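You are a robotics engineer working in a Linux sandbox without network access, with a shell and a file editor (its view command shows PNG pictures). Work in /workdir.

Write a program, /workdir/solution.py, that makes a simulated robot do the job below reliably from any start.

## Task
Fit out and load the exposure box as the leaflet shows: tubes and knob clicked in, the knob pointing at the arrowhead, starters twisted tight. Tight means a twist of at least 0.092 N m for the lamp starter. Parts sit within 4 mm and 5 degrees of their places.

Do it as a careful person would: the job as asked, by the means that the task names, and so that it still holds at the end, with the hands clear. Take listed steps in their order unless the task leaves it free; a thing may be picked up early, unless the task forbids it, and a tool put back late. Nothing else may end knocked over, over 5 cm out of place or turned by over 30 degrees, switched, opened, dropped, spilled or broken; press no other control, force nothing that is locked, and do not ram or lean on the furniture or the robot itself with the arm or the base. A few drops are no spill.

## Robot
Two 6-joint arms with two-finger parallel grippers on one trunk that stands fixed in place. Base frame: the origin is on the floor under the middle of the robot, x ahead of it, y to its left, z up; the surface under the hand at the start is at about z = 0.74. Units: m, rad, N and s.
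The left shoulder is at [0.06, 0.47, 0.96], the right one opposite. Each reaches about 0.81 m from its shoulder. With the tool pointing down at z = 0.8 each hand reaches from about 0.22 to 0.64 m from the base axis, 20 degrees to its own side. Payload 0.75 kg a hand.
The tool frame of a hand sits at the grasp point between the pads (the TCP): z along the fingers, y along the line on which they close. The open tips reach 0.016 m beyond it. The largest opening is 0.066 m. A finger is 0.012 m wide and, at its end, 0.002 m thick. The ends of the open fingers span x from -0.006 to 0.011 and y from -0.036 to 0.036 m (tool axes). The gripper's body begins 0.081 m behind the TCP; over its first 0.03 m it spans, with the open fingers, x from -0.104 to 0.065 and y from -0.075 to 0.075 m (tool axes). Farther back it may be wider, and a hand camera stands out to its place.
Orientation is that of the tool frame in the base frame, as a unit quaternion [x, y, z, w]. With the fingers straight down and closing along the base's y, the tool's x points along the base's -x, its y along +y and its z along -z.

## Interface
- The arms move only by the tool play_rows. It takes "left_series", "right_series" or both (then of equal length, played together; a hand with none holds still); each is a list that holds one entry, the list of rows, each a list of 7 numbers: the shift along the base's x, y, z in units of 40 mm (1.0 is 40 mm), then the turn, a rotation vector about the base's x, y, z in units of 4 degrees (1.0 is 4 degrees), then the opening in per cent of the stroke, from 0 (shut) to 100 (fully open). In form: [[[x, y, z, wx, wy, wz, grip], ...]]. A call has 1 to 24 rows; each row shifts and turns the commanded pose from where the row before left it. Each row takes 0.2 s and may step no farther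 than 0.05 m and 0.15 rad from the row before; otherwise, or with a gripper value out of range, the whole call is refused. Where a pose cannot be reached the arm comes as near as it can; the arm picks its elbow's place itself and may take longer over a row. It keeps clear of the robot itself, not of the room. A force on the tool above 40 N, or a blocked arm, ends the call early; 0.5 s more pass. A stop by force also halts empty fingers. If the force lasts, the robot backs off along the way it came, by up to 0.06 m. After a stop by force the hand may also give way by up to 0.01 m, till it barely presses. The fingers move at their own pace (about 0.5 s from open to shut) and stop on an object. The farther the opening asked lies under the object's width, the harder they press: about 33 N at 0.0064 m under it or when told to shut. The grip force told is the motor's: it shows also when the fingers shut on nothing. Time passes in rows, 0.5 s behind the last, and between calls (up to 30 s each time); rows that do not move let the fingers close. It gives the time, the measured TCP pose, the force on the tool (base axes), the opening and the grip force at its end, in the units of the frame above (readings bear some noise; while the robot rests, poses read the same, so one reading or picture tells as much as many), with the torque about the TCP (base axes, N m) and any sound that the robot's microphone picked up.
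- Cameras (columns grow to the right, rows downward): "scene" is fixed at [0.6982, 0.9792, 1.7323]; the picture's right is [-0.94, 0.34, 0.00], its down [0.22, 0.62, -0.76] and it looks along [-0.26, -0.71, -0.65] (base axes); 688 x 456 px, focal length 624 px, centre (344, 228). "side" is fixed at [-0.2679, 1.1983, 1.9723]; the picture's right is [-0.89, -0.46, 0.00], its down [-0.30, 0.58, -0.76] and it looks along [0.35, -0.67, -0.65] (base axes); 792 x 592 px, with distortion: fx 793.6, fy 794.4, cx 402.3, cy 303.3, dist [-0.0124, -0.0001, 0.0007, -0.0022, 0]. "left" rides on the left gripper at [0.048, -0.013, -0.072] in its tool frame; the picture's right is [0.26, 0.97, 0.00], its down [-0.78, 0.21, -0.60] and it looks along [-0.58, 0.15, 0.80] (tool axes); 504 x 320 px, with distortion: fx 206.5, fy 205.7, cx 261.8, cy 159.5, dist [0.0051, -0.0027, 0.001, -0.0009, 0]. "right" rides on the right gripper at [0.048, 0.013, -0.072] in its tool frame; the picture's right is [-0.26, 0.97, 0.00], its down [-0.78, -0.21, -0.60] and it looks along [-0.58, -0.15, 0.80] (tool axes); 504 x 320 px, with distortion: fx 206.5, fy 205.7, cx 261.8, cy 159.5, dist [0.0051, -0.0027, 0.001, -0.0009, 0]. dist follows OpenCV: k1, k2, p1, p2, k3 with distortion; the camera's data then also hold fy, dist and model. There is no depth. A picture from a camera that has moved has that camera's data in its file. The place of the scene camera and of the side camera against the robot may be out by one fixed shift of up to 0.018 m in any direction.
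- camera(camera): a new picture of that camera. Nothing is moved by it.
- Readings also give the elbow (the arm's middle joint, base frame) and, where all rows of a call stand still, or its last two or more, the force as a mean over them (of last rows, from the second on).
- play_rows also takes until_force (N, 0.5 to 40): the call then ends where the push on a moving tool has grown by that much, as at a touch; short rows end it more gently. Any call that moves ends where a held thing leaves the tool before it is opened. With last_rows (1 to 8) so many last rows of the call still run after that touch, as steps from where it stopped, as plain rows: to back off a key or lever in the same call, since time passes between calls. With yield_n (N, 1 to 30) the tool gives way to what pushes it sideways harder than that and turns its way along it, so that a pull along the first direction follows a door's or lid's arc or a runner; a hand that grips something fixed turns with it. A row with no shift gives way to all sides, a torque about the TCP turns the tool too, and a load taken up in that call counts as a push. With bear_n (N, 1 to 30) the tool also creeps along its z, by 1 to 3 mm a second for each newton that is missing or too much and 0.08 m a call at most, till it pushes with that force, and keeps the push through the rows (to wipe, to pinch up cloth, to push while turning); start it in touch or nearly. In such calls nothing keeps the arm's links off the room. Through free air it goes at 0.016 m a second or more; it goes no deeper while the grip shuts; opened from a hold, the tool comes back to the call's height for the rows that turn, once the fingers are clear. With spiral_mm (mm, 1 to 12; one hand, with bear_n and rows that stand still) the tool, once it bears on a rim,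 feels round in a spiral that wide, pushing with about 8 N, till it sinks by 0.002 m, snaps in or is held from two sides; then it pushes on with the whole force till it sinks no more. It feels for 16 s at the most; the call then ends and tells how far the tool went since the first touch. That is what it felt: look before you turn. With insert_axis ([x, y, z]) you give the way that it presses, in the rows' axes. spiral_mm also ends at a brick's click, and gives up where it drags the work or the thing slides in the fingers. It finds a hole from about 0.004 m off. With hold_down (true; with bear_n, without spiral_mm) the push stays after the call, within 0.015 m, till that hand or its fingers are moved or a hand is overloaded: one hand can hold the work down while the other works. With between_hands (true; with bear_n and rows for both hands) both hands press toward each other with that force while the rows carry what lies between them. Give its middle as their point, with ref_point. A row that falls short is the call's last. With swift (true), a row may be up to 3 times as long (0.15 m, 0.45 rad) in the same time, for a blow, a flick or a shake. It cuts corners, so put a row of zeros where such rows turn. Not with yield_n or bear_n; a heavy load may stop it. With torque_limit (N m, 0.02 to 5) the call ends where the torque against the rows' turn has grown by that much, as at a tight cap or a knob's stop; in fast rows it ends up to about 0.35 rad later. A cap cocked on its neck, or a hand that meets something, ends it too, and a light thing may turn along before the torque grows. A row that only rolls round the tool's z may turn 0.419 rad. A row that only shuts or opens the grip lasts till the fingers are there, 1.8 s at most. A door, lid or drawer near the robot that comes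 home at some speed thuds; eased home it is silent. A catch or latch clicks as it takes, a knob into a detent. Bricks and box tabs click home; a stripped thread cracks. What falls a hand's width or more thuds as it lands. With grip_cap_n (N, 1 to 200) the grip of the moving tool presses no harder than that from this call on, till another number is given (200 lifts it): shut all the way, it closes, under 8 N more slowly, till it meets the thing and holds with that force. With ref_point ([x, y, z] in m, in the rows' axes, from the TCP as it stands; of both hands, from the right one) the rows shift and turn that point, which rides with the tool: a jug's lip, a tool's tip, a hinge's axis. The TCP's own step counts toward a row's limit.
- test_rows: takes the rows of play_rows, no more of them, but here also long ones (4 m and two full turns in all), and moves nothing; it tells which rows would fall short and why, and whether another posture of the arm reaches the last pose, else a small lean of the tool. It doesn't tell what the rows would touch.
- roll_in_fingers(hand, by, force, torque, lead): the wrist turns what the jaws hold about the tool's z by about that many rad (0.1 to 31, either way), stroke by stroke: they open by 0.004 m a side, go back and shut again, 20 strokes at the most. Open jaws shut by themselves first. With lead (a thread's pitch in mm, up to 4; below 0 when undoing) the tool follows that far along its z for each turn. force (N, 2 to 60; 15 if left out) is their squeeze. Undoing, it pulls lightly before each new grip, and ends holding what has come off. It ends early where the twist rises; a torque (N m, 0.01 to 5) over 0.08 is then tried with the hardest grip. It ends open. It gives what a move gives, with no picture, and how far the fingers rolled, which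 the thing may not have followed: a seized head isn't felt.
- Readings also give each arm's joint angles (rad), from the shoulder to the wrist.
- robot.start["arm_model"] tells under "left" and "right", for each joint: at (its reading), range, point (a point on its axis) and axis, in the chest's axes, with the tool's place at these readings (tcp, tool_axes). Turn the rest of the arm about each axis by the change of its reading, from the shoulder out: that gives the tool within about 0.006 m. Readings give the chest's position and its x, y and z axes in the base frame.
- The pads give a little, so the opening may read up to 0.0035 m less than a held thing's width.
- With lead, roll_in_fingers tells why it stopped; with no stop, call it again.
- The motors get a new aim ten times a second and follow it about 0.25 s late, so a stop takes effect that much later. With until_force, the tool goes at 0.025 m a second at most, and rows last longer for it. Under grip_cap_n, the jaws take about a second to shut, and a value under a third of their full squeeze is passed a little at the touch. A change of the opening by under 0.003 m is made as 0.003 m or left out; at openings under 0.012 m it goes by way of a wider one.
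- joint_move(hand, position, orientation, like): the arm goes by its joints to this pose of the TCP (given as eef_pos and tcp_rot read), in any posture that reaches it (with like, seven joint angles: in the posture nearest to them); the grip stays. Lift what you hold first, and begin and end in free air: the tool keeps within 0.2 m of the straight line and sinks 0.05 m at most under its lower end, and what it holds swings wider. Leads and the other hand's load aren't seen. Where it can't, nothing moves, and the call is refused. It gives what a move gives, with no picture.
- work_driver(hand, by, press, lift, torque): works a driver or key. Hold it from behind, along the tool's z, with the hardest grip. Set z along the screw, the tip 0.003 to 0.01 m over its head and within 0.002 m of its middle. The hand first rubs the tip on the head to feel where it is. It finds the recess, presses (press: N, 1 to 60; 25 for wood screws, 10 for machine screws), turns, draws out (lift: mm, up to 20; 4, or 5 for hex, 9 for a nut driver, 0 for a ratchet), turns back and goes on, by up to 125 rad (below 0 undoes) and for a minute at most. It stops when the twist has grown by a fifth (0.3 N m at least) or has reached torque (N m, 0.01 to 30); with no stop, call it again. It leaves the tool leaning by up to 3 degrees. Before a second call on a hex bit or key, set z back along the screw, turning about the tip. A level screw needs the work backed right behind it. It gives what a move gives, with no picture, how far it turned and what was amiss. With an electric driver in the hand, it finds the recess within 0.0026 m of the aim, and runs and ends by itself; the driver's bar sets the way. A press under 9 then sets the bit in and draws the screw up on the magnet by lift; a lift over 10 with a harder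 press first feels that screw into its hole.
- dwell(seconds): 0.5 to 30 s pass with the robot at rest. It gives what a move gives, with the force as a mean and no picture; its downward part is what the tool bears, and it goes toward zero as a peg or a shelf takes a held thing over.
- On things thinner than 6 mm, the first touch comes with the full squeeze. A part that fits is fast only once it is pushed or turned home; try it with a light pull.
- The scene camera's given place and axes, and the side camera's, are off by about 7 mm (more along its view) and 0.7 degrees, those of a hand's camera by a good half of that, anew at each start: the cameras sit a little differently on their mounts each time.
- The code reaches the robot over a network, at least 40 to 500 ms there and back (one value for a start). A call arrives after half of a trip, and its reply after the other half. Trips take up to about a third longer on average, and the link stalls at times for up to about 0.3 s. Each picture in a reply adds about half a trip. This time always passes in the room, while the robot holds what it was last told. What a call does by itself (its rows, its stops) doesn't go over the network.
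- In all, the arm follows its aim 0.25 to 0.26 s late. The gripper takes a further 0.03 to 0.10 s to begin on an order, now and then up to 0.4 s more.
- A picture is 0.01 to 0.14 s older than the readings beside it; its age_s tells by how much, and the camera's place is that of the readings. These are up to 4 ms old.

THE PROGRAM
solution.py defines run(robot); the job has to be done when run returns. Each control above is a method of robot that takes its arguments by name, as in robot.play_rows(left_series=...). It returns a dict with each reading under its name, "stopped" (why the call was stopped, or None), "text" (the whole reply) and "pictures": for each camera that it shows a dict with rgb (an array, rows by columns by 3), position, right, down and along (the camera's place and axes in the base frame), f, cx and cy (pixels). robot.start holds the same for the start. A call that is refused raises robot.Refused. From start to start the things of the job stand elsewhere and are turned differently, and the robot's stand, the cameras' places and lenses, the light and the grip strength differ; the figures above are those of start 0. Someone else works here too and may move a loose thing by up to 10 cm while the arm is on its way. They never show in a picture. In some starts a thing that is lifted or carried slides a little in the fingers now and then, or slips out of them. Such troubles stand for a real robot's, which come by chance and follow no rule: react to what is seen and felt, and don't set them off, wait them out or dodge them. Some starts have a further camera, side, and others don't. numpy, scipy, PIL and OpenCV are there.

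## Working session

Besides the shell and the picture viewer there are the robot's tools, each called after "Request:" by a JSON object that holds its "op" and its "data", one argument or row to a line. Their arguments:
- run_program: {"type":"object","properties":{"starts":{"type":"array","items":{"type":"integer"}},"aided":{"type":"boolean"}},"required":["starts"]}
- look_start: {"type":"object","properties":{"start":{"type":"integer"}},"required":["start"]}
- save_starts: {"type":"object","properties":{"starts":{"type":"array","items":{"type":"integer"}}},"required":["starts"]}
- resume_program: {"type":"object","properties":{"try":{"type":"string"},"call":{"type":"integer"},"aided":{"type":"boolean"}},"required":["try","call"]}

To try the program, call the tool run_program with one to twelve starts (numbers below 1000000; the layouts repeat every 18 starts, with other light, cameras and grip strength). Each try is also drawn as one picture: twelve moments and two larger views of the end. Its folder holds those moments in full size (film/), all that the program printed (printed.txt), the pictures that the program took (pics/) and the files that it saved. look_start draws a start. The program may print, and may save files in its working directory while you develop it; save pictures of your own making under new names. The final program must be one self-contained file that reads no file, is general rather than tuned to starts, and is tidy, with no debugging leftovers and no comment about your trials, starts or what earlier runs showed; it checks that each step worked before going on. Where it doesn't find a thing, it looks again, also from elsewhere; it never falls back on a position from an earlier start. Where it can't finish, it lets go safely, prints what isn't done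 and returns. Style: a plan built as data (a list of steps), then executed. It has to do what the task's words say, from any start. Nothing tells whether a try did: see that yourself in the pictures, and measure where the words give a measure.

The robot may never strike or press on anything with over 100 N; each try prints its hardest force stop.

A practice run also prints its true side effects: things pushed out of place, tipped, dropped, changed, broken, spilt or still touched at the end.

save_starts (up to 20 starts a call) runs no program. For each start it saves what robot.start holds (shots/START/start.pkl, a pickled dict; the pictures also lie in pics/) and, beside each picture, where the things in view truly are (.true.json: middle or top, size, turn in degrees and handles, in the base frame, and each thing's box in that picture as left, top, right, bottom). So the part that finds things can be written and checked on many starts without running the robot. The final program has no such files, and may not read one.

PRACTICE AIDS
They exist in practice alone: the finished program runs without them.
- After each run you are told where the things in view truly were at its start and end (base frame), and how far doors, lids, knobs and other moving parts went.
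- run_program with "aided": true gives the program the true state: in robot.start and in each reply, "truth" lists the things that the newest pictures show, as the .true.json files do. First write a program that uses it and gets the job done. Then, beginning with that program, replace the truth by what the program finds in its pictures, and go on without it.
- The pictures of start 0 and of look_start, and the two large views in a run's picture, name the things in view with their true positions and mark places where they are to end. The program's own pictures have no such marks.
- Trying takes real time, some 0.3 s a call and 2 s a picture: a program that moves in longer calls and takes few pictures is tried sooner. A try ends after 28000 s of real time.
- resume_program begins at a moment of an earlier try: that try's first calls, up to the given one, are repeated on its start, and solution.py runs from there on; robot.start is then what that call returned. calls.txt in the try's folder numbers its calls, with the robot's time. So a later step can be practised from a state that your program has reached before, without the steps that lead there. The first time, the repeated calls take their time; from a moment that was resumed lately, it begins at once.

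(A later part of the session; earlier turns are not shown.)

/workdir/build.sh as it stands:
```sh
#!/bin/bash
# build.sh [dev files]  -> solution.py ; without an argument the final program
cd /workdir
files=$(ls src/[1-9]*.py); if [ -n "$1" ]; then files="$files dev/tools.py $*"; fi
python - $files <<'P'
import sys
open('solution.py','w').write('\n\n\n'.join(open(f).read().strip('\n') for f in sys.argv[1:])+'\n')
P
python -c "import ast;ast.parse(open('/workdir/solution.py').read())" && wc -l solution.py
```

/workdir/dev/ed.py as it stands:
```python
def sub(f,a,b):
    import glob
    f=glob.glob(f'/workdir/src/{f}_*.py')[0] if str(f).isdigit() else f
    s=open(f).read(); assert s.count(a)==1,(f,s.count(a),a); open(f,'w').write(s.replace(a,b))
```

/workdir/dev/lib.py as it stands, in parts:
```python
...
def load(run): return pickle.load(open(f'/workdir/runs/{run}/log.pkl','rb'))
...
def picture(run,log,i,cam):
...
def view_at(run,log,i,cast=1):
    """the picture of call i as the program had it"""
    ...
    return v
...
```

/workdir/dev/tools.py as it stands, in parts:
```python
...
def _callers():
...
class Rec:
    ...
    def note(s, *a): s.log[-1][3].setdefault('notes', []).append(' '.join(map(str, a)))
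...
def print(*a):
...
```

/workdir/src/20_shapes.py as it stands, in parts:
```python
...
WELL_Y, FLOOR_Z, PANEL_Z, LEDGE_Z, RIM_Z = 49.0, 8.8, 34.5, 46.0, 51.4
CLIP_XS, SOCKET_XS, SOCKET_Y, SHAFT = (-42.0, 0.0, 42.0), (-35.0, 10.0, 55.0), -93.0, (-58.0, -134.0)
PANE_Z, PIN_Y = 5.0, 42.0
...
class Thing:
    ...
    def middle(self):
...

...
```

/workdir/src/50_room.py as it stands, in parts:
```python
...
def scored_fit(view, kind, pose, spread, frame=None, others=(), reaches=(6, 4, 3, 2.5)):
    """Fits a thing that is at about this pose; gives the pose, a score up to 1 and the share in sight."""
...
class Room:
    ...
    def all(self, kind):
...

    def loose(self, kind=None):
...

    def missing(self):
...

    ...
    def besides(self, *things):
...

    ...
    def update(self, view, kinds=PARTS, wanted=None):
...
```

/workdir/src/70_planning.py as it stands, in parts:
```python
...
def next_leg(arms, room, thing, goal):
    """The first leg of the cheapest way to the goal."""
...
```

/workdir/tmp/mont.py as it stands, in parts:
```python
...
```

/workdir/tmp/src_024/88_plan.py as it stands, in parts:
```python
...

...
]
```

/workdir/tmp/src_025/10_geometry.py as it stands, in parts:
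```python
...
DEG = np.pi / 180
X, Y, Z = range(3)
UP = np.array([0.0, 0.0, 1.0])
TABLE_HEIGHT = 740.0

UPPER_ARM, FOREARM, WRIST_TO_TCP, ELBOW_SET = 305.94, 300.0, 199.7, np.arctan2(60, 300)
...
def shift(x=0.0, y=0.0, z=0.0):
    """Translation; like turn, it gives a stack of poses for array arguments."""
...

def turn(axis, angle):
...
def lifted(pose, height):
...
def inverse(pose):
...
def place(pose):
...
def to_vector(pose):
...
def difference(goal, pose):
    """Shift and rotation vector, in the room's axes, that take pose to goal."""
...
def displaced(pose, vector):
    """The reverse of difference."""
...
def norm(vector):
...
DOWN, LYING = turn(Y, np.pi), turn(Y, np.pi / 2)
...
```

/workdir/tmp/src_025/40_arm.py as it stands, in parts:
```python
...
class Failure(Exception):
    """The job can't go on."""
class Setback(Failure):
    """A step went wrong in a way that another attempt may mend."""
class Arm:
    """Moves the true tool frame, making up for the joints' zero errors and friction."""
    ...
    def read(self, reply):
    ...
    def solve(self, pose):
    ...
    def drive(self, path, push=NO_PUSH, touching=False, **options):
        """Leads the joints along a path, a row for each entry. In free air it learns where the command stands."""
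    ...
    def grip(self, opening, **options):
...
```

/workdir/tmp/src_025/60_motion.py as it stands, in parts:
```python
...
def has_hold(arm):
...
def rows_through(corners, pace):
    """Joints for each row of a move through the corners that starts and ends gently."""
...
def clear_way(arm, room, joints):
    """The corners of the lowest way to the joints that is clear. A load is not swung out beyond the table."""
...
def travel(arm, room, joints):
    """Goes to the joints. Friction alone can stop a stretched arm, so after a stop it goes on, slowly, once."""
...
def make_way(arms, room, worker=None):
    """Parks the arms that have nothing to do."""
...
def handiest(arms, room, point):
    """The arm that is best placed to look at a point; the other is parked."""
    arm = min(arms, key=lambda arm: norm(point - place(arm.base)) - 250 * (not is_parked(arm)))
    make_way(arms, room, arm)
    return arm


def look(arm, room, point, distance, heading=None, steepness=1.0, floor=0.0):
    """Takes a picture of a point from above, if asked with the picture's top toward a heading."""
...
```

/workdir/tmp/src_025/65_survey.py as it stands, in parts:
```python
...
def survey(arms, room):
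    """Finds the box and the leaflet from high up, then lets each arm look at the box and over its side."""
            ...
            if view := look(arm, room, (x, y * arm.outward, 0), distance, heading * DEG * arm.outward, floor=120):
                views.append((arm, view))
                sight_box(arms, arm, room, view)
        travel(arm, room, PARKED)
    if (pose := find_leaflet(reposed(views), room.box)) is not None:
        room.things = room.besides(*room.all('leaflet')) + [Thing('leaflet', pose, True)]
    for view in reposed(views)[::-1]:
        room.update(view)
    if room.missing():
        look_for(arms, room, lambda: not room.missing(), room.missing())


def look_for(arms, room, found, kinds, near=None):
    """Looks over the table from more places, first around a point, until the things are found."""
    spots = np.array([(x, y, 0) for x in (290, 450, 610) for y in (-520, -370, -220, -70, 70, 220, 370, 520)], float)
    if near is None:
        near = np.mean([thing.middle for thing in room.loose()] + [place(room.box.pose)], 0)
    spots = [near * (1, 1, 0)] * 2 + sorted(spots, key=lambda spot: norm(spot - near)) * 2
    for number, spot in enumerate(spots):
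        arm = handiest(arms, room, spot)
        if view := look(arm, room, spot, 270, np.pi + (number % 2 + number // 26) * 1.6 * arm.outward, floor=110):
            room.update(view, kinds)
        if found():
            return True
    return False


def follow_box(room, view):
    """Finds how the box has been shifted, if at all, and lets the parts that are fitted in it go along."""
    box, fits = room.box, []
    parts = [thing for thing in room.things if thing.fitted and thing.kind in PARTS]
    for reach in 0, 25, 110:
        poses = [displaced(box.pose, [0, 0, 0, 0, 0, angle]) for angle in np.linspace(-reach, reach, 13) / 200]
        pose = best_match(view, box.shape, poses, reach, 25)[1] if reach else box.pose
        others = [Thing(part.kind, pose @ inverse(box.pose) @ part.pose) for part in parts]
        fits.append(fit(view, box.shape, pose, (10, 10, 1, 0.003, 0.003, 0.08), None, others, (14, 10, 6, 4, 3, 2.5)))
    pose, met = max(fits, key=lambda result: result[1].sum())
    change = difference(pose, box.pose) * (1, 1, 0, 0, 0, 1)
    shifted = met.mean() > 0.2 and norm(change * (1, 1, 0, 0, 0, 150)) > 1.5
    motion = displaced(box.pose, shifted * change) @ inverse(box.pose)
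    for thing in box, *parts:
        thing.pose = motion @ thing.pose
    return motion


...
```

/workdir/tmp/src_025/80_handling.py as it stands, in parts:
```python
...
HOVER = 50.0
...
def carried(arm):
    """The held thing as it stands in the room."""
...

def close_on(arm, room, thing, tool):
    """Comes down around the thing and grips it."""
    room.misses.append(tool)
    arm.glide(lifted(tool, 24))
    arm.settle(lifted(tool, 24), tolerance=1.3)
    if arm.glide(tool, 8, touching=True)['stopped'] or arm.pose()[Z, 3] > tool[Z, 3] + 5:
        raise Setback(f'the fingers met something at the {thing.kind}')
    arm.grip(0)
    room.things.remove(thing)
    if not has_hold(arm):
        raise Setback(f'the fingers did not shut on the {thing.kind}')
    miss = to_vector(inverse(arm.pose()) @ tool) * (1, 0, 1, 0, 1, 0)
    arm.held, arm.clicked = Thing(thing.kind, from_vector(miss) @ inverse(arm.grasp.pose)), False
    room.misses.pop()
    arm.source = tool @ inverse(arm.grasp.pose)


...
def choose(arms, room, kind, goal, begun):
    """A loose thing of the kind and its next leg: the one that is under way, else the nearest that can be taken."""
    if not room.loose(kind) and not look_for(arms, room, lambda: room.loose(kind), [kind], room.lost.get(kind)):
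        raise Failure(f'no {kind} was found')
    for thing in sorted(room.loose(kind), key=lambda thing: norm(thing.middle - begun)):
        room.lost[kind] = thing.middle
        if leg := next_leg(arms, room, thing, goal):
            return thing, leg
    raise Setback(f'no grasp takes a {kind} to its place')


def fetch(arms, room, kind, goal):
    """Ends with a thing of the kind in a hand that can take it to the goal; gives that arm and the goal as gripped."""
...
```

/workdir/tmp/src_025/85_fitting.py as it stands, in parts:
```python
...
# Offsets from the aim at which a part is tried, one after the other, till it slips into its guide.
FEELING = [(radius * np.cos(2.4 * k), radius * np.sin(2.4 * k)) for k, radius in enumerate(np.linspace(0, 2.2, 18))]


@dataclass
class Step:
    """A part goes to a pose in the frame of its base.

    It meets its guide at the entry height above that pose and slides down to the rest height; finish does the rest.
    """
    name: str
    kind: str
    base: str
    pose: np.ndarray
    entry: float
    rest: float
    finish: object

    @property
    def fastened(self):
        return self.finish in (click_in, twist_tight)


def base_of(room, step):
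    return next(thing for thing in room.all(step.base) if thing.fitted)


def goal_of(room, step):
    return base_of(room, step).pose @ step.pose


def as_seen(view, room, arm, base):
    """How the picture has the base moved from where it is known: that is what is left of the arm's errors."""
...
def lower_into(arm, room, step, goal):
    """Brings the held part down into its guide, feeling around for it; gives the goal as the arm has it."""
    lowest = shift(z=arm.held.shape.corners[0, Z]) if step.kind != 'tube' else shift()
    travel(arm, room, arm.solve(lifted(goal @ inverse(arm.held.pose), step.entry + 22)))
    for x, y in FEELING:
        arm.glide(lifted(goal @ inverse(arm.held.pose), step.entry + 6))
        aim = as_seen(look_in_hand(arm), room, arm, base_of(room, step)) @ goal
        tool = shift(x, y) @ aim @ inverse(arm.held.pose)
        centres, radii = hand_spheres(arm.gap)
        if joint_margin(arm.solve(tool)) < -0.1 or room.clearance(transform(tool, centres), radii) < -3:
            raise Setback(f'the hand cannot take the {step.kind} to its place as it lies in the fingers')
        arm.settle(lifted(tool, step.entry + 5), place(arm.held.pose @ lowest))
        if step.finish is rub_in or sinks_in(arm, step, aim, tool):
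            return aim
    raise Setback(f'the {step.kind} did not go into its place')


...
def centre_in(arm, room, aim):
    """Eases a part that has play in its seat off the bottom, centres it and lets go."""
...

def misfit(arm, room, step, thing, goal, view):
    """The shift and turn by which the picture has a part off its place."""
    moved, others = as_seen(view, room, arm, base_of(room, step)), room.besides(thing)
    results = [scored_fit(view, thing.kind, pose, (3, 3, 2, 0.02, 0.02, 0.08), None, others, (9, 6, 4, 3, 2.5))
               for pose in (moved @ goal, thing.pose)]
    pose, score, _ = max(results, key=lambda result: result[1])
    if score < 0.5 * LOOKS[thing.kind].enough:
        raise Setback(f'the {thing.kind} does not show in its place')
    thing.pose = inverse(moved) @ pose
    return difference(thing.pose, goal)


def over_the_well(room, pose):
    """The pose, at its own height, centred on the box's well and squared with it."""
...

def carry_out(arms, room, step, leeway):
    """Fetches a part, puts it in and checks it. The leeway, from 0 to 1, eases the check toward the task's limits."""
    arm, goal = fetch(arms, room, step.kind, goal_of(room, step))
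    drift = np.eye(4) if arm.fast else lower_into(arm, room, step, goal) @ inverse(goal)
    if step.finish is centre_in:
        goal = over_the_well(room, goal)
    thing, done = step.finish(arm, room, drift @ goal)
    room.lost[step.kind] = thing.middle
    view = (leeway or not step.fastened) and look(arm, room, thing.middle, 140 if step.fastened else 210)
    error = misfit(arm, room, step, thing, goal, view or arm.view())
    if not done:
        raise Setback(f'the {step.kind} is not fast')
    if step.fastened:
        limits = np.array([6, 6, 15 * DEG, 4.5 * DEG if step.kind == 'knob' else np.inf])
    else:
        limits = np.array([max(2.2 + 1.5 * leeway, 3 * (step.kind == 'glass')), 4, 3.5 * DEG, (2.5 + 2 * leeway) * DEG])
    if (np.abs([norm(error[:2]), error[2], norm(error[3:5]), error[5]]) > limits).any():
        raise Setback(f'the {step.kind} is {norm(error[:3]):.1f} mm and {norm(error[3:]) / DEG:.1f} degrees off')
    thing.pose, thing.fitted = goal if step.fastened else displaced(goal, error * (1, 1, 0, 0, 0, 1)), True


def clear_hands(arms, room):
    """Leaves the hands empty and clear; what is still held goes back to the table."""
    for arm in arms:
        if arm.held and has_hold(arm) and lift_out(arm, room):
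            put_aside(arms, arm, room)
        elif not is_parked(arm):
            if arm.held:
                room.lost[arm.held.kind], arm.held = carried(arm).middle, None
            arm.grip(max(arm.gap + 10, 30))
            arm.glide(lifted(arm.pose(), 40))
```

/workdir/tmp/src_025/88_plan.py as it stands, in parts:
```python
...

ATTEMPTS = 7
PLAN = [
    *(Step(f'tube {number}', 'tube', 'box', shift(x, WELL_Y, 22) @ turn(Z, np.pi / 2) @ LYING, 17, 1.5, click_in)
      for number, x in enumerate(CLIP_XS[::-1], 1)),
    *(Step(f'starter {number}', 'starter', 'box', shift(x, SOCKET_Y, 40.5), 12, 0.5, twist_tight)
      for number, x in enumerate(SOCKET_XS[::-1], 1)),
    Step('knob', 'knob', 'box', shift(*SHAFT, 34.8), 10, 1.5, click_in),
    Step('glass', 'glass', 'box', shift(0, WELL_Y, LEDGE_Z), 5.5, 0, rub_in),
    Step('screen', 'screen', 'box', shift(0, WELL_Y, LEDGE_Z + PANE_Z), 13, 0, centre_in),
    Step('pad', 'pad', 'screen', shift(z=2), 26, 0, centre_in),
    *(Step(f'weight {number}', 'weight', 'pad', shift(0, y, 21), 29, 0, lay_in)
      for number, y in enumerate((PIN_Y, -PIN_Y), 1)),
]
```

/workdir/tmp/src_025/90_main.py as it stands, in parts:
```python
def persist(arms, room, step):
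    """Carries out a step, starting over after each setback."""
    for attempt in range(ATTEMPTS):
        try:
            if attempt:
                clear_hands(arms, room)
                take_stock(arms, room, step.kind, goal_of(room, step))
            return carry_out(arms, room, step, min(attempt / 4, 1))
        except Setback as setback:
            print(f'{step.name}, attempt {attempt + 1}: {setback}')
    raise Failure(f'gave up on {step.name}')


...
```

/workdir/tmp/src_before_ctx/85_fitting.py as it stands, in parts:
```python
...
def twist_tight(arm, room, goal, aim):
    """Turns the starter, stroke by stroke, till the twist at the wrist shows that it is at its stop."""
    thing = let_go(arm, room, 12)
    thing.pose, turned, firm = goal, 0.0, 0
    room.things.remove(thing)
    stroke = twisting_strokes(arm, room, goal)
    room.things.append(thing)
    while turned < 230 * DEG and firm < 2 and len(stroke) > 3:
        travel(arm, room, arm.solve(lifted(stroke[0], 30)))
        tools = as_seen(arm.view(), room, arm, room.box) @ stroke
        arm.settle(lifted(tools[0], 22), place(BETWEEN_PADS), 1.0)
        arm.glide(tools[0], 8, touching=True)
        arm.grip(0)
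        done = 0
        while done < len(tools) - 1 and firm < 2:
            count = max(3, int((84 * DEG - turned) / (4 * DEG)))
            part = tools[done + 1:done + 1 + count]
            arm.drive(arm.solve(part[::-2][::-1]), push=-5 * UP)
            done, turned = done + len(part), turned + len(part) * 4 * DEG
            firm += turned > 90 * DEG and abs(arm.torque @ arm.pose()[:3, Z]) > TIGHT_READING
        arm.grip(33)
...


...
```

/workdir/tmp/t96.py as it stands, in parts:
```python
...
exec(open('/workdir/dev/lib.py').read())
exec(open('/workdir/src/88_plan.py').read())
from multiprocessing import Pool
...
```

```bash
cd /workdir && cat tmp/ends.py | head -30; python tmp/ends.py 020; python tmp/ends.py 024; python tmp/ends.py 025; cat tmp/t101.py; python tmp/t101.py 024; python tmp/t101.py 025
```

```text
"""true end errors per run: python tmp/ends.py RUNPREFIX..."""
exec(open('/workdir/dev/lib.py').read())
import collections
for run in sorted(r for p in sys.argv[1:] for r in os.listdir('/workdir/runs') if r.startswith(p)):
    try: log=load(run)
    except Exception: continue
    last={}
    for e in log:
        for t in e[2].get('truth',[]): last[t['name'],t.get('id')]=t
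    box=[t for (n,_),t in last.items() if 'box' in n]
    if not box: continue
    B=true_pose(box[0])[1]; out=[]
    for (n,_),t in last.items():
        k,M=true_pose(t)
        if k in('knob','glass','screen','pad'):
            v=to_vector(inverse(B)@M); p=v[:2]-(SHAFT if k=='knob' else (0,WELL_Y)); a=v[5]/DEG
            if k!='knob' and k!='glass': a=(a+90)%180-90
            out.append(f'{k} {p[0]:.1f},{p[1]:.1f} z{v[2]:.1f} {a:.1f}')
    print(run,' | '.join(sorted(out)))
020_start38 glass 1.0,-1.0 z46.0 0.0 | knob -1.0,1.0 z34.5 -1.0 | pad 0.0,-1.0 z53.0 0.0 | screen 2.0,-2.0 z51.0 0.0
020_start49 glass 1.0,0.0 z46.0 0.0 | knob -1.0,0.0 z34.5 0.0 | pad 0.0,2.0 z53.0 -1.0 | screen 0.0,2.0 z51.0 -1.0
020_start53 glass 0.0,0.0 z46.0 0.0 | knob 0.0,0.0 z34.5 0.0 | pad 0.0,3.0 z53.0 -1.0 | screen -1.0,1.0 z51.0 0.0
024_start55 glass 1.0,-1.0 z46.0 0.0 | knob 0.0,0.0 z34.5 0.0 | pad 0.0,0.0 z53.0 0.0 | screen 1.0,0.0 z51.0 -1.0
024_start58 glass -1.0,0.0 z46.0 0.0 | knob 0.0,0.0 z34.5 1.0 | pad -1.0,-2.0 z53.0 0.0 | screen -1.0,-1.0 z51.0 0.0
024_start59 glass -1.0,0.0 z46.0 0.0 | knob 0.0,0.0 z34.5 0.0 | pad 2.0,0.0 z53.0 0.0 | screen 1.0,1.0 z51.0 0.0
024_start63 glass 0.0,-1.0 z46.0 0.0 | knob 0.0,0.0 z34.5 -1.0 | pad -1.0,1.0 z53.0 -1.0 | screen 0.0,0.0 z51.0 0.0
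024_start64 glass 0.0,-1.0 z46.0 0.0 | knob -1.0,0.0 z34.5 0.0 | pad 1.0,0.0 z53.0 0.0 | screen 1.0,0.0 z51.0 0.0
024_start68 glass 1.0,1.0 z46.0 0.0 | knob 0.0,1.0 z34.5 1.0 | pad 0.0,0.0 z53.0 0.0 | screen 0.0,0.0 z51.0 0.0
025_start72 glass -1.0,-1.0 z46.0 0.0 | knob -17.0,-198.0 z6.5 -176.0 | pad 0.0,-2.0 z53.0 0.0 | screen -3.0,-2.0 z51.0 0.0
025_start74 glass 1.0,1.0 z46.0 0.0 | knob 0.0,1.0 z34.5 0.0 | pad 1.0,1.0 z53.0 0.0 | screen 1.0,1.0 z51.0 0.0
025_start78 glass 0.0,1.0 z46.0 0.0 | knob -1.0,0.0 z34.5 2.0 | pad 0.0,2.0 z53.0 0.0 | screen 0.0,3.0 z51.0 0.0
025_start79 glass 1.0,0.0 z46.0 0.0 | knob 0.0,0.0 z34.5 0.0 | pad 5.0,1.0 z53.0 0.0 | screen 3.0,1.0 z51.0 0.0
025_start84 glass -1.0,0.0 z46.0 0.0 | knob 0.0,0.0 z34.5 -2.0 | pad 0.0,-1.0 z53.0 1.0 | screen -2.0,-1.0 z51.0 1.0
025_start88 glass 0.0,1.0 z46.0 0.0 | knob 0.0,1.0 z34.5 -1.0 | pad -161.0,-119.0 z24.0 -61.0 | screen 1.0,3.0 z51.0 0.0
# screen / pad true offsets from the well, by step
exec(open('/workdir/dev/lib.py').read())
for run in sorted(r for p in sys.argv[1:] for r in os.listdir('/workdir/runs') if r.startswith(p)):
    try: log=load(run)
    except Exception: continue
    B=None; out=[]; last={}
    for i,(n,kw,r,t) in enumerate(log):
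        for x in r.get('truth',[]):
            k,M=true_pose(x)
            if k=='box': B=M
            if k in('screen','pad') and B is not None and not(t.get('held') and t['held'][0]==k) and n=='camera':
                v=to_vector(inverse(B)@M); p=(round(v[0]),round(v[1]-WELL_Y))
                if abs(p[0])<12 and abs(p[1])<12 and v[2]<56 and last.get(k)!=p: last[k]=p; out.append(f"{i}{t['step'][0]}{t['step'][-1]}:{k[:3]}{p}".replace(' ',''))
        if 'misfit' in t and t['thing'][0] in('screen','pad'): out.append(f"<{t['misfit'][0]:.1f},{t['misfit'][1]:.1f}>")
    print(run,*out)
024_start55 338sn:scr(0,1) <0.5,1.3> 362pd:scr(1,1) 362pd:pad(-1,1) <-1.9,-0.3> 405w2:scr(1,0) 405w2:pad(0,0)
024_start58 418sn:scr(0,-1) <-1.4,-1.2> 460pd:scr(-1,-1) 460pd:pad(-1,-2) <-0.8,-0.9> 539w2:scr(-2,-2) 539w2:pad(-3,-4) 553w2:scr(-1,-1) 553w2:pad(-1,-2)
024_start59 404sn:scr(1,1) <-0.4,1.3> 440pd:pad(1,1) <0.0,-0.1> 478w1:pad(2,-1) 500w2:pad(2,0)
024_start63 374sn:scr(0,0) <-1.0,-0.2> 398pd:pad(-2,-2) <-2.0,-1.5> 428pd:pad(-1,1) <-0.9,0.8>
024_start64 426sn:scr(1,-1) <1.2,-1.7> 467pd:pad(0,-1) <-1.1,0.2> 487w1:pad(0,-2) 508w2:scr(1,0) 508w2:pad(1,0)
024_start68 431sn:scr(0,0) <0.0,-0.3> 470pd:scr(1,0) 470pd:pad(0,-1) <-0.6,-0.3> 567w2:scr(0,0) 567w2:pad(0,0)
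025_start72 841sn:scr(0,0) <-0.3,-0.3> 902pd:scr(1,3) 918pd:scr(2,2) 918pd:pad(1,-1) <-1.0,-1.6> 949w1:pad(1,0) 956w1:pad(2,-1) 991w1:scr(3,1) 991w1:pad(3,-1) 1001w1:scr(-3,-2) 1001w1:pad(-3,-5) 1034w1:scr(-3,-3) 1057w1:scr(-3,-2) 1057w1:pad(-3,-4) 1063w1:scr(-3,-3) 1063w1:pad(-2,-4) 1072w1:scr(-3,-2) 1087w1:scr(-3,-3) 1092w1:scr(-3,-2) 1102w1:scr(-3,-3) 1102w1:pad(-2,-5) 1114w1:pad(-2,-4) 1121w1:pad(-2,-5) 1126w1:pad(-2,-4) 1188w1:pad(-2,-5) 1204w1:pad(-2,-4) 1214w1:pad(-2,-5) 1230w1:pad(-2,-4) 1279w1:pad(-1,-4) 1285w1:pad(-2,-5) 1337w1:pad(-1,-4) 1343w1:pad(-2,-4) 1374w1:pad(-1,-4) 1393w1:pad(-2,-4) 1403w1:pad(-1,-4) 1418w1:pad(-1,-5) 1423w1:pad(-1,-4) 1601w2:scr(-3,-2) 1601w2:pad(0,-2)
025_start74 <-1.5,-1.0> 559sn:scr(1,1) <0.0,0.9> 606pd:scr(2,1) 606pd:pad(2,1) <-0.1,0.8> 643w1:pad(1,1) 683w2:scr(1,1)
025_start78 548sn:scr(-1,2) <-0.4,1.1> 601pd:scr(0,2) 601pd:pad(1,0) <1.1,-0.2> 621w1:pad(0,0) 658w2:scr(0,3) 658w2:pad(0,2)
025_start79 426sn:scr(0,0) <0.0,0.5> 468pd:scr(0,-2) 468pd:pad(1,-1) <0.6,0.9> 488w1:pad(1,0) 505w1:scr(0,-1) 505w1:pad(0,1) 510w1:pad(1,1) 519w1:scr(1,-3) 519w1:pad(2,-3) 618w2:scr(2,-1) 618w2:pad(3,0) 634w2:scr(3,1) 634w2:pad(6,1) 645w2:pad(5,1)
025_start84 <0.6,-0.6> <-0.3,1.0> <-1.1,1.1> 796w2:scr(-2,-1) 796w2:pad(0,-1)
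025_start88 543sn:scr(1,2) <-0.3,1.4> 656pd:scr(1,3)
```

```bash
cd /workdir && cat > tmp/t107.py <<'E'
# how well screen and pad are measured against the box in the looks after a weight
exec(open('/workdir/dev/lib.py').read())
np.set_printoptions(precision=1)
E=[]
for run in sorted(r for p in sys.argv[1:] for r in os.listdir('/workdir/runs') if r.startswith(p)):
    try: log=load(run)
    except Exception: continue
    for i,(n,kw,r,t) in enumerate(log):
        if n!='camera' or not t['step'].startswith('weight') or 'misfit' not in t: continue
        v=view_at(run,log,i); room=Room(); room.things=[Thing(*x) for x in t['things']]
        for w in room.loose('weight'):
            if norm(place(w.pose)-place(t['goal']))<15: w.pose=t['thing'][1]
        T=dict(map(true_pose,r['truth'])); out=[]
        if 'box' not in T: continue
        moved=as_seen(v,room,type('A',(),dict(held=None)),room.box)
        for k in ('screen','pad'):
            th=room.all(k)[0]; goal=over_the_well(room,th.pose)
            others=[Thing(o.kind,moved@o.pose) for o in room.besides(th)]
            res=[scored_fit(v,k,p,(3,3,.5,.005,.005,.03),None,others,(9,6,4,3,2.5)) for p in (moved@goal,moved@th.pose)]
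            p,s,_=max(res,key=lambda x:x[1]); e=difference(inverse(moved)@p,goal)
            tr=to_vector(inverse(T['box'])@T[k])[:2]-(0,WELL_Y) if k in T else np.array([np.nan]*2)
            out.append(e[:2]-tr); print(run,i,k,e[:2],tr,round(s,2),end=' | ')
        print(); E.append(np.concatenate(out))
E=np.array(E); print(np.nanmean(E,0),np.nanstd(E,0))
E
python tmp/t107.py 020 024 025_start74 025_start79 025_start84 025_start78
```

```text
020_start38 786 screen [ 1.2 -1.3] [ 1. -1.] 0.31 | 020_start38 786 pad [-0.1  0.7] [0. 0.] 0.32 | 
020_start38 823 screen [ 1.9 -2. ] [ 2. -2.] 0.58 | 020_start38 823 pad [ 0.9 -0.1] [ 0. -1.] 0.28 | 
020_start49 804 screen [0.4 0.8] [0. 1.] 0.59 | 020_start49 804 pad [-0.2  1. ] [0. 2.] 0.48 | 
020_start49 849 screen [0.1 1.8] [0. 2.] 0.72 | 020_start49 849 pad [-0.5  2.5] [0. 2.] 0.32 | 
020_start53 531 screen [-0.3  0.4] [0. 1.] 0.55 | 020_start53 531 pad [0.2 1.7] [1. 3.] 0.4 | 
020_start53 562 screen [-0.8  1.4] [-1.  1.] 0.52 | 020_start53 562 pad [-0.4  3.2] [0. 3.] 0.29 | 
024_start55 382 screen [0.7 1.6] [1. 1.] 0.7 | 024_start55 382 pad [-0.8  1.8] [-1.  1.] 0.35 | 
024_start55 405 screen [ 0.6 -0.3] [1. 0.] 0.51 | 024_start55 405 pad [-0.9  0.3] [0. 0.] 0.41 | 
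024_start58 494 screen [-1.3 -2. ] [-1. -1.] 0.6 | 024_start58 494 pad [-2.1 -2.7] [-1. -2.] 0.38 | 
024_start58 553 screen [-1.7 -1.2] [-1. -1.] 0.51 | 024_start58 553 pad [-1.5 -1.4] [-1. -2.] 0.32 | 
024_start59 478 screen [-0.   0.6] [1. 1.] 0.61 | 024_start59 478 pad [ 0.7 -0.7] [ 2. -1.] 0.43 | 
024_start59 500 screen [0.9 1.8] [1. 1.] 0.5 | 024_start59 500 pad [1.8 1.7] [2. 0.] 0.3 | 
024_start63 451 screen [-1.  0.] [0. 0.] 0.56 | 024_start63 451 pad [-1.9  0.9] [-1.  1.] 0.42 | 
024_start63 475 screen [-1.   1.1] [0. 0.] 0.65 | 024_start63 475 pad [-1.9  1.7] [-1.  1.] 0.34 | 
024_start64 487 screen [ 1.3 -1.3] [ 1. -1.] 0.63 | 024_start64 487 pad [ 0.8 -2. ] [ 0. -2.] 0.4 | 
024_start64 508 screen [1.4 0.8] [1. 0.] 0.51 | 024_start64 508 pad [0.8 0.1] [1. 0.] 0.31 | 
024_start68 516 screen [-0.  -1.3] [1. 0.] 0.57 | 024_start68 516 pad [-0.5 -1.3] [ 0. -1.] 0.48 | 
024_start68 567 screen [0.4 0.9] [0. 0.] 0.52 | 024_start68 567 pad [-0.4  1. ] [0. 0.] 0.47 | 
025_start74 643 screen [0.5 0.1] [2. 1.] 0.62 | 025_start74 643 pad [0.1 0.1] [1. 1.] 0.44 | 
025_start74 683 screen [0.4 1.9] [1. 1.] 0.6 | 025_start74 683 pad [-0.1  2.3] [1. 1.] 0.4 | 
025_start78 621 screen [-0.5  0.9] [0. 2.] 0.51 | 025_start78 621 pad [ 0.2 -0.3] [0. 0.] 0.48 | 
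025_start78 658 screen [0.1 3. ] [0. 3.] 0.63 | 025_start78 658 pad [0.7 1.9] [0. 2.] 0.39 | 
025_start79 488 screen [-0.4 -1.3] [ 0. -2.] 0.51 | 025_start79 488 pad [ 0.5 -0.1] [1. 0.] 0.41 | 
025_start79 519 screen [ 0.3 -2.8] [ 1. -3.] 0.65 | 025_start79 519 pad [ 1.5 -2.9] [ 2. -3.] 0.39 | 
025_start79 618 screen [ 1.  -0.6] [ 2. -1.] 0.59 | 025_start79 618 pad [3.1 0.2] [3. 0.] 0.33 | 
025_start84 664 screen [-1.2  3.1] [-3.  4.] 0.61 | 025_start84 664 pad [-1.4  3. ] [-3.  3.] 0.32 | 
025_start84 689 screen [-2.5  3.2] [-2.  3.] 0.61 | 025_start84 689 pad [-2.3  3. ] [0. 3.] 0.32 | 
025_start84 714 screen [-1.9  0.7] [-2.  2.] 0.61 | 025_start84 714 pad [-1.7  2.1] [0. 2.] 0.3 | 
025_start84 743 screen [-1.8  0.4] [-2.  1.] 0.6 | 025_start84 743 pad [-1.7  0.7] [0. 0.] 0.32 | 
025_start84 796 screen [-1.9 -1.6] [-2. -1.] 0.59 | 025_start84 796 pad [-0.2 -1.6] [ 0. -1.] 0.5 | 
[-0.2 -0.1 -0.4  0.2] [0.6 0.7 0.8 0.7]
```

```bash
cd /workdir && python - <<'E'
exec(open('dev/ed.py').read())
# look_for
sub(65,'''    if room.missing():
        look_for(arms, room, lambda: not room.missing(), room.missing())
''','''    look_for(arms, room, room.missing())
''')
sub(65,'''def look_for(arms, room, found, kinds, near=None):
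    """Looks over the table from more places, first around a point, until the things are found."""''',
'''def look_for(arms, room, kinds, near=None, most=None):
    """Looks over the table from more places, first around a point, while things of these kinds are missing."""''')
sub(65,'''    for number, spot in enumerate(spots):
        arm = handiest(arms, room, spot)
''','''    for number, spot in enumerate(spots[:most]):
        if not set(kinds) & set(room.missing()):
            break
        arm = handiest(arms, room, spot)
''')
sub(65,'''            room.update(view, kinds)
        if found():
            return True
    return False
''','''            room.update(view, kinds)
''')
sub(80,'''    if not room.loose(kind) and not look_for(arms, room, lambda: room.loose(kind), [kind], room.lost.get(kind)):
        raise Failure(f'no {kind} was found')
''','''    look_for(arms, room, [kind], room.lost.get(kind), 6 if room.loose(kind) else None)
    if not room.loose(kind):
        raise Failure(f'no {kind} was found')
''')
E
cat dev/e22.py; cat dev/mock.py | head -70
```

```text
# whole program with drops injected on the way
_travel = travel
_rng = np.random.default_rng(int(abs(hash(0)) + 1))
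_todo = None
def travel(arm, room, joints):
    global _todo, _rng
    if _todo is None:
        _rng = np.random.default_rng(int(1e4 * abs(sum(arm.robot.start['left_eef_pos']) + sum(arm.robot.start['right_eef_pos']))) % 99991)
        _todo = {f'tube {_rng.integers(1, 4)}', f'starter {_rng.integers(1, 4)}', 'knob', 'glass', 'screen', 'pad', f'weight {_rng.integers(1, 3)}'}
    if arm.held and Rec.me.step in _todo and 'put_aside' not in _callers():
        _todo.discard(Rec.me.step)
        rows = rows_through(clear_way(arm, room, joints), 28.0)
        arm.drive(rows[:max(2, int(_rng.uniform(0.15, 1.0) * len(rows)))])
        print('DROP', arm.held.kind, carried(arm).middle.round())
        Rec.me.note('DROP', carried(arm).middle.round())
        arm.grip(arm.gap + 9); arm.grip(0)
        if not has_hold(arm): raise Setback(f'the {arm.held.kind} slipped from the fingers')
    return _travel(arm, room, joints)
_persist2 = persist
def persist(arms, room, step):
    try: _persist2(arms, room, step)
    except Failure as f:
        print('FAILED', step.name, f)
        if step.kind in ('glass', 'screen', 'pad'): raise
        clear_hands(arms, room)
"""smoke test: python dev/mock.py START  (kinematic robot, crude pictures)"""
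import sys, pickle, numpy as np, cv2, os
os.chdir('/workdir/tmp'); S={}; exec(compile(open('/workdir/solution.py').read(),'solution.py','exec'),S); globals().update({k:v for k,v in S.items() if k[0]!='_'})
exec(open('/workdir/dev/tools.py').read().split('def true_pose')[1].split('def extra')[0].join(['def true_pose','']))
RGB=dict(teal=(52,80,95),steel=(170,180,180),white=(225,228,222),paper=(215,220,215),wood=(190,150,85),dark=(50,52,50),lilac=(180,175,220),green=(70,145,95),pink=(190,90,140),brown=(150,88,55),red=(190,62,57),hole=(60,20,20),ply=(190,155,100),plastic=(225,228,222),black=(50,52,50),metal=(190,195,190),mirror=(120,110,95),pane=(112,108,92))
class Mock:
    class Refused(Exception): pass
    def __init__(s,k):
        s.start=pickle.load(open(f'/workdir/shots/{k}/start.pkl','rb')); import json,glob
        T={}
        for f in glob.glob(f'/workdir/shots/{k}/pics/*.true.json'):
            for t in json.load(open(f))['things']: T[t['name'],tuple(np.round(t['centre'],2))]=t
        s.start['truth']=list(T.values()); s.things=[Thing(*true_pose(t)) for t in T.values() if true_pose(t)[0] in SHAPES]; s.t=0
        s.A={c:Arm(s,c) for c in('left','right')}; s.cmd={c:forward(a.joints) for c,a in s.A.items()}; s.held={}
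        pass
    def reply(s,**k):
        r=dict(stopped=None,text='',time_s=s.t,**k)
        for c,a in s.A.items(): r.update({c+'_joint angles':np.insert(np.round(a.joints/.001534)*.001534*a.mirror,2,0),c+'_finger_gap':a.gap/1000,c+'_contact_force':[0,0,0],c+'_wrist_torque':[0,0,0],c+'_finger_force':0})
        return r
    def play_rows(s,**kw):
        fr=sys._getframe(); names=[]
        while fr: names.append(fr.f_code.co_name); fr=fr.f_back
        for c,a in s.A.items():
            for row in kw.get(c+'_series',[[]])[0]:
                v=np.array(row[:6])*np.repeat([40,4*DEG],3); assert norm(v[:3])<=50 and norm(v[3:])<=.15 and 0<=row[6]<=100 and len(kw[c+'_series'][0])<=24
                s.cmd[c]=displaced(s.cmd[c],v); q=backward(s.cmd[c]); a.joints=a.joints if 'push_till_click' in names else np.clip(a.joints,q-.95*a.leads(a.joints,np.ones(6),np.zeros(3)),q-.95*a.leads(a.joints,-np.ones(6),np.zeros(3))); s.t+=.2; g=row[6]*.66
                if c in s.held:
                    t,M=s.held[c]; t.pose=a.pose()@M
                    if g<=a.gap: continue
                    del s.held[c]
                if g<a.gap:
                    for t in s.things:
                        ys=np.linspace(-a.gap/2,a.gap/2,67); d=t.shape.distance(transform(inverse(t.pose)@a.pose(),np.c_[0*ys+3,ys,0*ys+11]))
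                        if t.kind not in('box','rest') and (d<0).any() and np.ptp(ys[d<0])>g:
                            g=np.ptp(ys[d<0]); s.held[c]=t,shift(y=-ys[d<0].mean())@inverse(a.pose())@t.pose
                a.gap=g
        s.t+=.7; r=s.reply()
        if 'push_till_click' in names: r['text']='heard: snap'
        if 'twist_tight' in names: r['left_wrist_torque']=r['right_wrist_torque']=[0,0,.25]
        return r
    def camera(s,camera):
        a=s.A[camera]; p=dict(s.start['pictures'][camera],dist=[0]*5); v=View(p,a.pose()@a.mount); s.t+=.5
        px=np.stack(np.meshgrid(np.arange(504.),np.arange(320.)),-1).reshape(-1,2); R=v.rays(px); P=v.on_level(px,0)
        im=np.where(((P[:,0]>190)&(P[:,0]<850)&(abs(P[:,1])<700))[:,None],(140.,117,94),(110.,130,125)); D=np.full(len(px),1e5)
        for t in s.things:
            M=inverse(t.pose)@v.pose; k=np.flatnonzero(norm(np.cross(unit(R),transform(inverse(M),[t.shape.middle])[0]))<t.shape.radius)
            if not len(k): continue
            d,c,f=map(np.concatenate,zip(*[t.shape.cast(place(M),R[kk]@M[:3,:3].T) for kk in np.array_split(k,len(k)//4000+1)])); h=d<D[k]; D[k[h]]=d[h]
            for n in set(c[h]): m=h&(c==n); im[k[m]]=np.outer(np.array([.7,.82,1,.88])[f[m]],RGB[n])
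            if t.kind=='glass':
                m=h&(c=='pane'); L=transform(M,R[k[m]]*d[m,None]); ink=sample(PRINT_INK.reshape(36,40).astype(np.float32),(L[:,:2]+(40,36))/2) if 0<m.sum()<32000 else np.zeros(m.sum()); im[k[m]]*=(1-.6*np.clip(1.5*ink,0,1))[:,None]
        im=im.reshape(320,504,3).astype(np.uint8)
        for side in(-1,1):
            for part in(np.vstack([FINGER_TIP,FINGER_WAIST]),KNUCKLE): cv2.fillConvexPoly(im,cv2.convexHull((16*v.pixels(transform(inverse(a.mount),on_finger(part,a.gap,side)))).astype(np.int32)),(35,35,35),cv2.LINE_AA,4)
        return dict(pictures={camera:dict(p,rgb=im)},text='',stopped=None,truth=s.start['truth'])
    def __getattr__(s,n): return lambda **k: s.reply()
S['run'](Mock(int(sys.argv[1])))
```

```bash
cd /workdir && python - <<'E'
exec(open('dev/ed.py').read())
sub(50,'''    @property
    def box(self):
        return self.all('box')[0]
''','''    def fitted(self, kind):
        return next(thing for thing in self.all(kind) if thing.fitted)

    @property
    def box(self):
        return self.fitted('box')
''')
sub(80,'''def close_on(arm, room, thing, tool):''','''def hover(arms, room, leg):
    """Brings the open hand above the thing; gives its picture."""
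    make_way(arms, room, leg.arm)
    leg.arm.grasp, leg.arm.opening = leg.grasp, leg.grasp.opening
    travel(leg.arm, room, leg.arm.solve(lifted(leg.tool, HOVER)))
    return leg.arm.view()


def close_on(arm, room, thing, tool):''')
sub(80,'''        make_way(arms, room, arm)
        arm.grasp, arm.opening = leg.grasp, leg.grasp.opening
        travel(arm, room, arm.solve(lifted(leg.tool, HOVER)))
        room.update(arm.view(), [kind], thing)
''','''        room.update(hover(arms, room, leg), [kind], thing)
''')
sub(80,'''    room.things.remove(thing)
    if not has_hold(arm):
        raise Setback(f'the fingers did not shut on the {thing.kind}')
''','''    if not has_hold(arm):
        room.things = room.things if thing.fitted else room.besides(thing)
        raise Setback(f'the fingers did not shut on the {thing.kind}')
    room.things.remove(thing)
''')
sub(85,'''FEELING = [(radius * np.cos(2.4 * k), radius * np.sin(2.4 * k)) for k, radius in enumerate(np.linspace(0, 2.2, 18))]
''','''FEELING = [(radius * np.cos(2.4 * k), radius * np.sin(2.4 * k)) for k, radius in enumerate(np.linspace(0, 2.2, 18))]
# How far a part may seem off its place: sideways and in height in mm, tilted and turned in degrees.
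LIMITS = {'tube': (6, 6, 15, np.inf), 'starter': (6, 6, 15, np.inf), 'knob': (6, 6, 15, 4.5), 'glass': (3, 4, 3.5, 2.5),
          'screen': (2.6, 4, 3.5, 2.5), 'pad': (2.6, 4, 3.5, 2.5), 'weight': (4, 8, 10, np.inf)}
LEEWAY = np.array([1.2, 0, 0, 2])
''')
sub(85,'''    """A part goes to a pose in the frame of its base.

    It meets its guide at the entry height above that pose and slides down to the rest height; finish does the rest.
    """
    name: str
    kind: str
    base: str
    pose: np.ndarray
    entry: float
    rest: float
    finish: object
''','''    """An action that leaves a part of a kind at a pose in the frame of its base.

    The part meets its guide at the entry height above that pose and slides down to the rest height; finish ends it.
    """
    name: str
    action: object
    kind: str
    base: str
    pose: np.ndarray
    entry: float = 0.0
    rest: float = 0.0
    finish: object = None
''')
sub(85,'''def base_of(room, step):
    return next(thing for thing in room.all(step.base) if thing.fitted)


def goal_of(room, step):
    return base_of(room, step).pose @ step.pose
''','''def goal_of(room, step):
    return room.fitted(step.base).pose @ step.pose
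''')
sub(85,"room, arm, base_of(room, step)) @ goal","room, arm, room.fitted(step.base)) @ goal")
sub(85,'''def misfit(arm, room, step, thing, goal, view):
    """The shift and turn by which the picture has a part off its place."""
    moved, others = as_seen(view, room, arm, base_of(room, step)), room.besides(thing)
''','''def misfit(arm, room, base, thing, goal, view):
    """The shift and turn by which the picture has a part off its place on its base."""
    moved, others = as_seen(view, room, arm, base), room.besides(thing)
''')
s=open('src/85_fitting.py').read()
a=s.index('def carry_out'); b=s.index('def clear_hands')
s=s[:a]+'''def is_off(kind, error, leeway):
    """Whether an error is too large. The leeway, from 0 to 1, eases the check toward the task's limits."""
    measures = np.abs([norm(error[:2]), error[2], norm(error[3:5]) / DEG, error[5] / DEG])
    return (measures > LIMITS[kind] + leeway * LEEWAY).any()


def put_in(arms, room, step, leeway):
    """Fetches a part, puts it in its place and checks it there."""
    arm, goal = fetch(arms, room, step.kind, goal_of(room, step))
    drift = np.eye(4) if arm.fast else lower_into(arm, room, step, goal) @ inverse(goal)
    if step.finish is centre_in:
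        goal = over_the_well(room, goal)
    thing, done = step.finish(arm, room, drift @ goal)
    room.lost[step.kind] = thing.middle
    view = (leeway or not step.fastened) and look(arm, room, thing.middle, 140 if step.fastened else 210)
    error = misfit(arm, room, room.fitted(step.base), thing, goal, view or arm.view())
    if not done:
        raise Setback(f'the {step.kind} is not fast')
    if is_off(step.kind, error, leeway):
        raise Setback(f'the {step.kind} is {norm(error[:3]):.1f} mm and {norm(error[3:]) / DEG:.1f} degrees off')
    thing.pose, thing.fitted = goal if step.fastened else displaced(goal, error * ON_THE_LEVEL), True


def true_up(arms, room, step, leeway):
    """Checks from two sides that a loaded part and its base are still centred; if not, draws them back."""
    stack = part, _ = room.fitted(step.kind), room.fitted(step.base)
    arm, goals = handiest(arms, room, part.middle), [over_the_well(room, thing.pose) for thing in stack]
    views = [look(arm, room, part.middle, 210, heading) or arm.view() for heading in (np.pi / 2, -np.pi / 2)]
    errors = ON_THE_LEVEL * np.mean([[misfit(arm, room, room.box, thing, goal, view) for view in views]
                                     for thing, goal in zip(stack, goals)], 1)
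    for thing, goal, error in zip(stack, goals, errors):
        thing.pose = displaced(goal, error)
    if any(is_off(step.kind, error, leeway) for error in errors):
        if leg := next_leg(arms, room, part, part.pose):
            seen = as_seen(hover(arms, room, leg), room, leg.arm, part)
            close_on(leg.arm, room, part, seen @ leg.tool)
            part, _ = centre_in(leg.arm, room, seen @ displaced(part.pose, -errors.mean(0)))
            part.fitted = True
        raise Setback(f'the {step.kind} or the {step.base} was {norm(errors[:, :2]).max():.1f} mm off')


'''+s[b:]
open('src/85_fitting.py','w').write(s)
sub(10,'''UP = np.array([0.0, 0.0, 1.0])
''','''UP = np.array([0.0, 0.0, 1.0])
ON_THE_LEVEL = np.array([1, 1, 0, 0, 0, 1])
''')
sub(65,"difference(pose, box.pose) * (1, 1, 0, 0, 0, 1)","difference(pose, box.pose) * ON_THE_LEVEL")
open('src/88_plan.py','w').write(open('src/88_plan.py').read().split('ATTEMPTS')[0]+'''ATTEMPTS = 7
ALONG_Y = turn(Z, np.pi / 2) @ LYING
PLAN = [
    *(Step(f'tube {number}', put_in, 'tube', 'box', shift(x, WELL_Y, 22) @ ALONG_Y, 17, 1.5, click_in)
      for number, x in enumerate(CLIP_XS[::-1], 1)),
    *(Step(f'starter {number}', put_in, 'starter', 'box', shift(x, SOCKET_Y, 40.5), 12, 0.5, twist_tight)
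      for number, x in enumerate(SOCKET_XS[::-1], 1)),
    Step('knob', put_in, 'knob', 'box', shift(*SHAFT, 34.8), 10, 1.5, click_in),
    Step('glass', put_in, 'glass', 'box', shift(0, WELL_Y, LEDGE_Z), 5.5, 0, rub_in),
    Step('screen', put_in, 'screen', 'box', shift(0, WELL_Y, LEDGE_Z + PANE_Z), 13, 0, centre_in),
    Step('pad', put_in, 'pad', 'screen', shift(z=2), 26, 0, centre_in),
    *(Step(f'weight {number}', put_in, 'weight', 'pad', shift(0, y, 21), 29, 0, lay_in)
      for number, y in enumerate((PIN_Y, -PIN_Y), 1)),
    Step('centring', true_up, 'pad', 'screen', shift(z=2)),
]
''')
sub(90,"return carry_out(arms, room, step, min(attempt / 4, 1))","return step.action(arms, room, step, min(attempt / 4, 1))")
E
grep -n "carry_out\|base_of" dev/*.py src/*.py | cut -c1-150; cat dev/e21.py
```

```text
dev/e20.py:13:            carry_out(arms, room, step, 0)
dev/tr.py:18:    st='>'.join(x for x in t.get('stack',[])[-4:] if x not in('command','drive','run','persist','carry_out','view')); s=t.get('side')
# holding the glass at two depths, carried to and fro
def main(robot):
    arms, room = [Arm(robot, 'left'), Arm(robot, 'right')], Room()
    survey(arms, room); step = PLAN[7]; checkpoint(robot, 'surveyed', arms, room); robot.tag(box=room.box.pose)
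    for n, d in enumerate([-3.5, 0, -3.5, 0]):
        GRASPS['glass'] = by_the_bars(73, 99, 14.5 + d, 10, HALF_TURNS)
        robot.step = f'glass {n}'; robot.note('depth', d)
        try:
            arm, goal = fetch(arms, room, 'glass', room.box.pose @ step.pose)
            a = arm.joints
            b = arm.solve(lifted(goal @ inverse(arm.held.pose), 30))
            for k in range(3):
                travel(arm, room, b); arm.view(); travel(arm, room, a); arm.view()
            set_down(arm, room, arm.source)
        except Setback as e:
            print(n, e); clear_hands(arms, room); take_stock(arms, room, 'glass')
        robot.save()
```

```bash
cd /workdir && python - <<'E'
exec(open('dev/ed.py').read())
sub(85,"centre_in(leg.arm, room, seen @ displaced(part.pose, -errors.mean(0)))","centre_in(leg.arm, room, displaced(leg.arm.source, -errors.mean(0)))")
sub('dev/tr.py',"'carry_out',","'carry_out','put_in',")
E
cat > dev/e23.py <<'E'
# glass onward; weights dropped on the way; then the stack is pushed off centre and trued up again
_travel = travel
_rng = None
_todo = []
def travel(arm, room, joints):
    if arm.held and Rec.me.step in _todo and 'put_aside' not in _callers() and 'set_down' not in _callers():
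        _todo.remove(Rec.me.step)
        rows = rows_through(clear_way(arm, room, joints), 28.0)
        arm.drive(rows[:max(2, int(_rng.uniform(0.15, 1.0) * len(rows)))])
        print('DROP', arm.held.kind, carried(arm).middle.round())
        Rec.me.note('DROP', carried(arm).middle.round())
        arm.grip(arm.gap + 9); arm.grip(0)
        if not has_hold(arm): raise Setback(f'the {arm.held.kind} slipped from the fingers')
    return _travel(arm, room, joints)
def offsets():
    T = {}
    for e in Rec.me.log: T.update(dict(map(true_pose, e[2].get('truth', []))))
    return [np.round(to_vector(inverse(T['box']) @ T[k])[:2] - (0, WELL_Y)) for k in ('screen', 'pad')]
def main(robot):
    global _rng
    _rng = np.random.default_rng(int(1e4 * abs(sum(robot.start['left_eef_pos']) + sum(robot.start['right_eef_pos']))) % 99991)
    _todo.extend(['weight 1', 'weight 2'] * 2)
    arms, room = [Arm(robot, 'left'), Arm(robot, 'right')], Room()
    survey(arms, room)
    try:
        for step in PLAN[7:]: persist(arms, room, step)
        print('true', *offsets())
        for n in range(2):
            part = room.fitted('pad'); leg = next_leg(arms, room, part, part.pose); a = _rng.uniform(0, 6.3)
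            robot.step = 'push'
            close_on(leg.arm, room, part, as_seen(hover(arms, room, leg), room, leg.arm, part) @ leg.tool)
            centre_in(leg.arm, room, shift(5 * np.cos(a), 5 * np.sin(a)) @ leg.arm.source)[0].fitted = True
            leg.arm.view(); print('pushed', *offsets())
            persist(arms, room, PLAN[-1]); print('true', *offsets())
    except Failure as f:
        print('FAILED', robot.step, f)
    clear_hands(arms, room); make_way(arms, room)
E
./build.sh dev/e23.py && time python dev/mock.py 0 2>&1 | tail -20
```

```text
2101 solution.py
[141] DROP weight [362. -25. 146.]
[162] DROP weight [ 465. -471.  113.]
[180] true [-97. 374.] [-149. -295.]
[191] pushed [-97. 374.] [-149. -295.]
[206] centring, attempt 1: the pad or the screen was 6.1 mm off
[227] centring, attempt 2: the pad or the screen was 3.0 mm off
[239] true [-97. 374.] [-149. -295.]
[250] pushed [-97. 374.] [-149. -295.]
[265] centring, attempt 1: the pad or the screen was 6.6 mm off
[285] centring, attempt 2: the pad or the screen was 3.2 mm off
[296] true [-97. 374.] [-149. -295.]
time 538.2999999999898 cpu 86 calls 300
real	1m19.798s
user	1m24.603s
sys	0m1.386s
```

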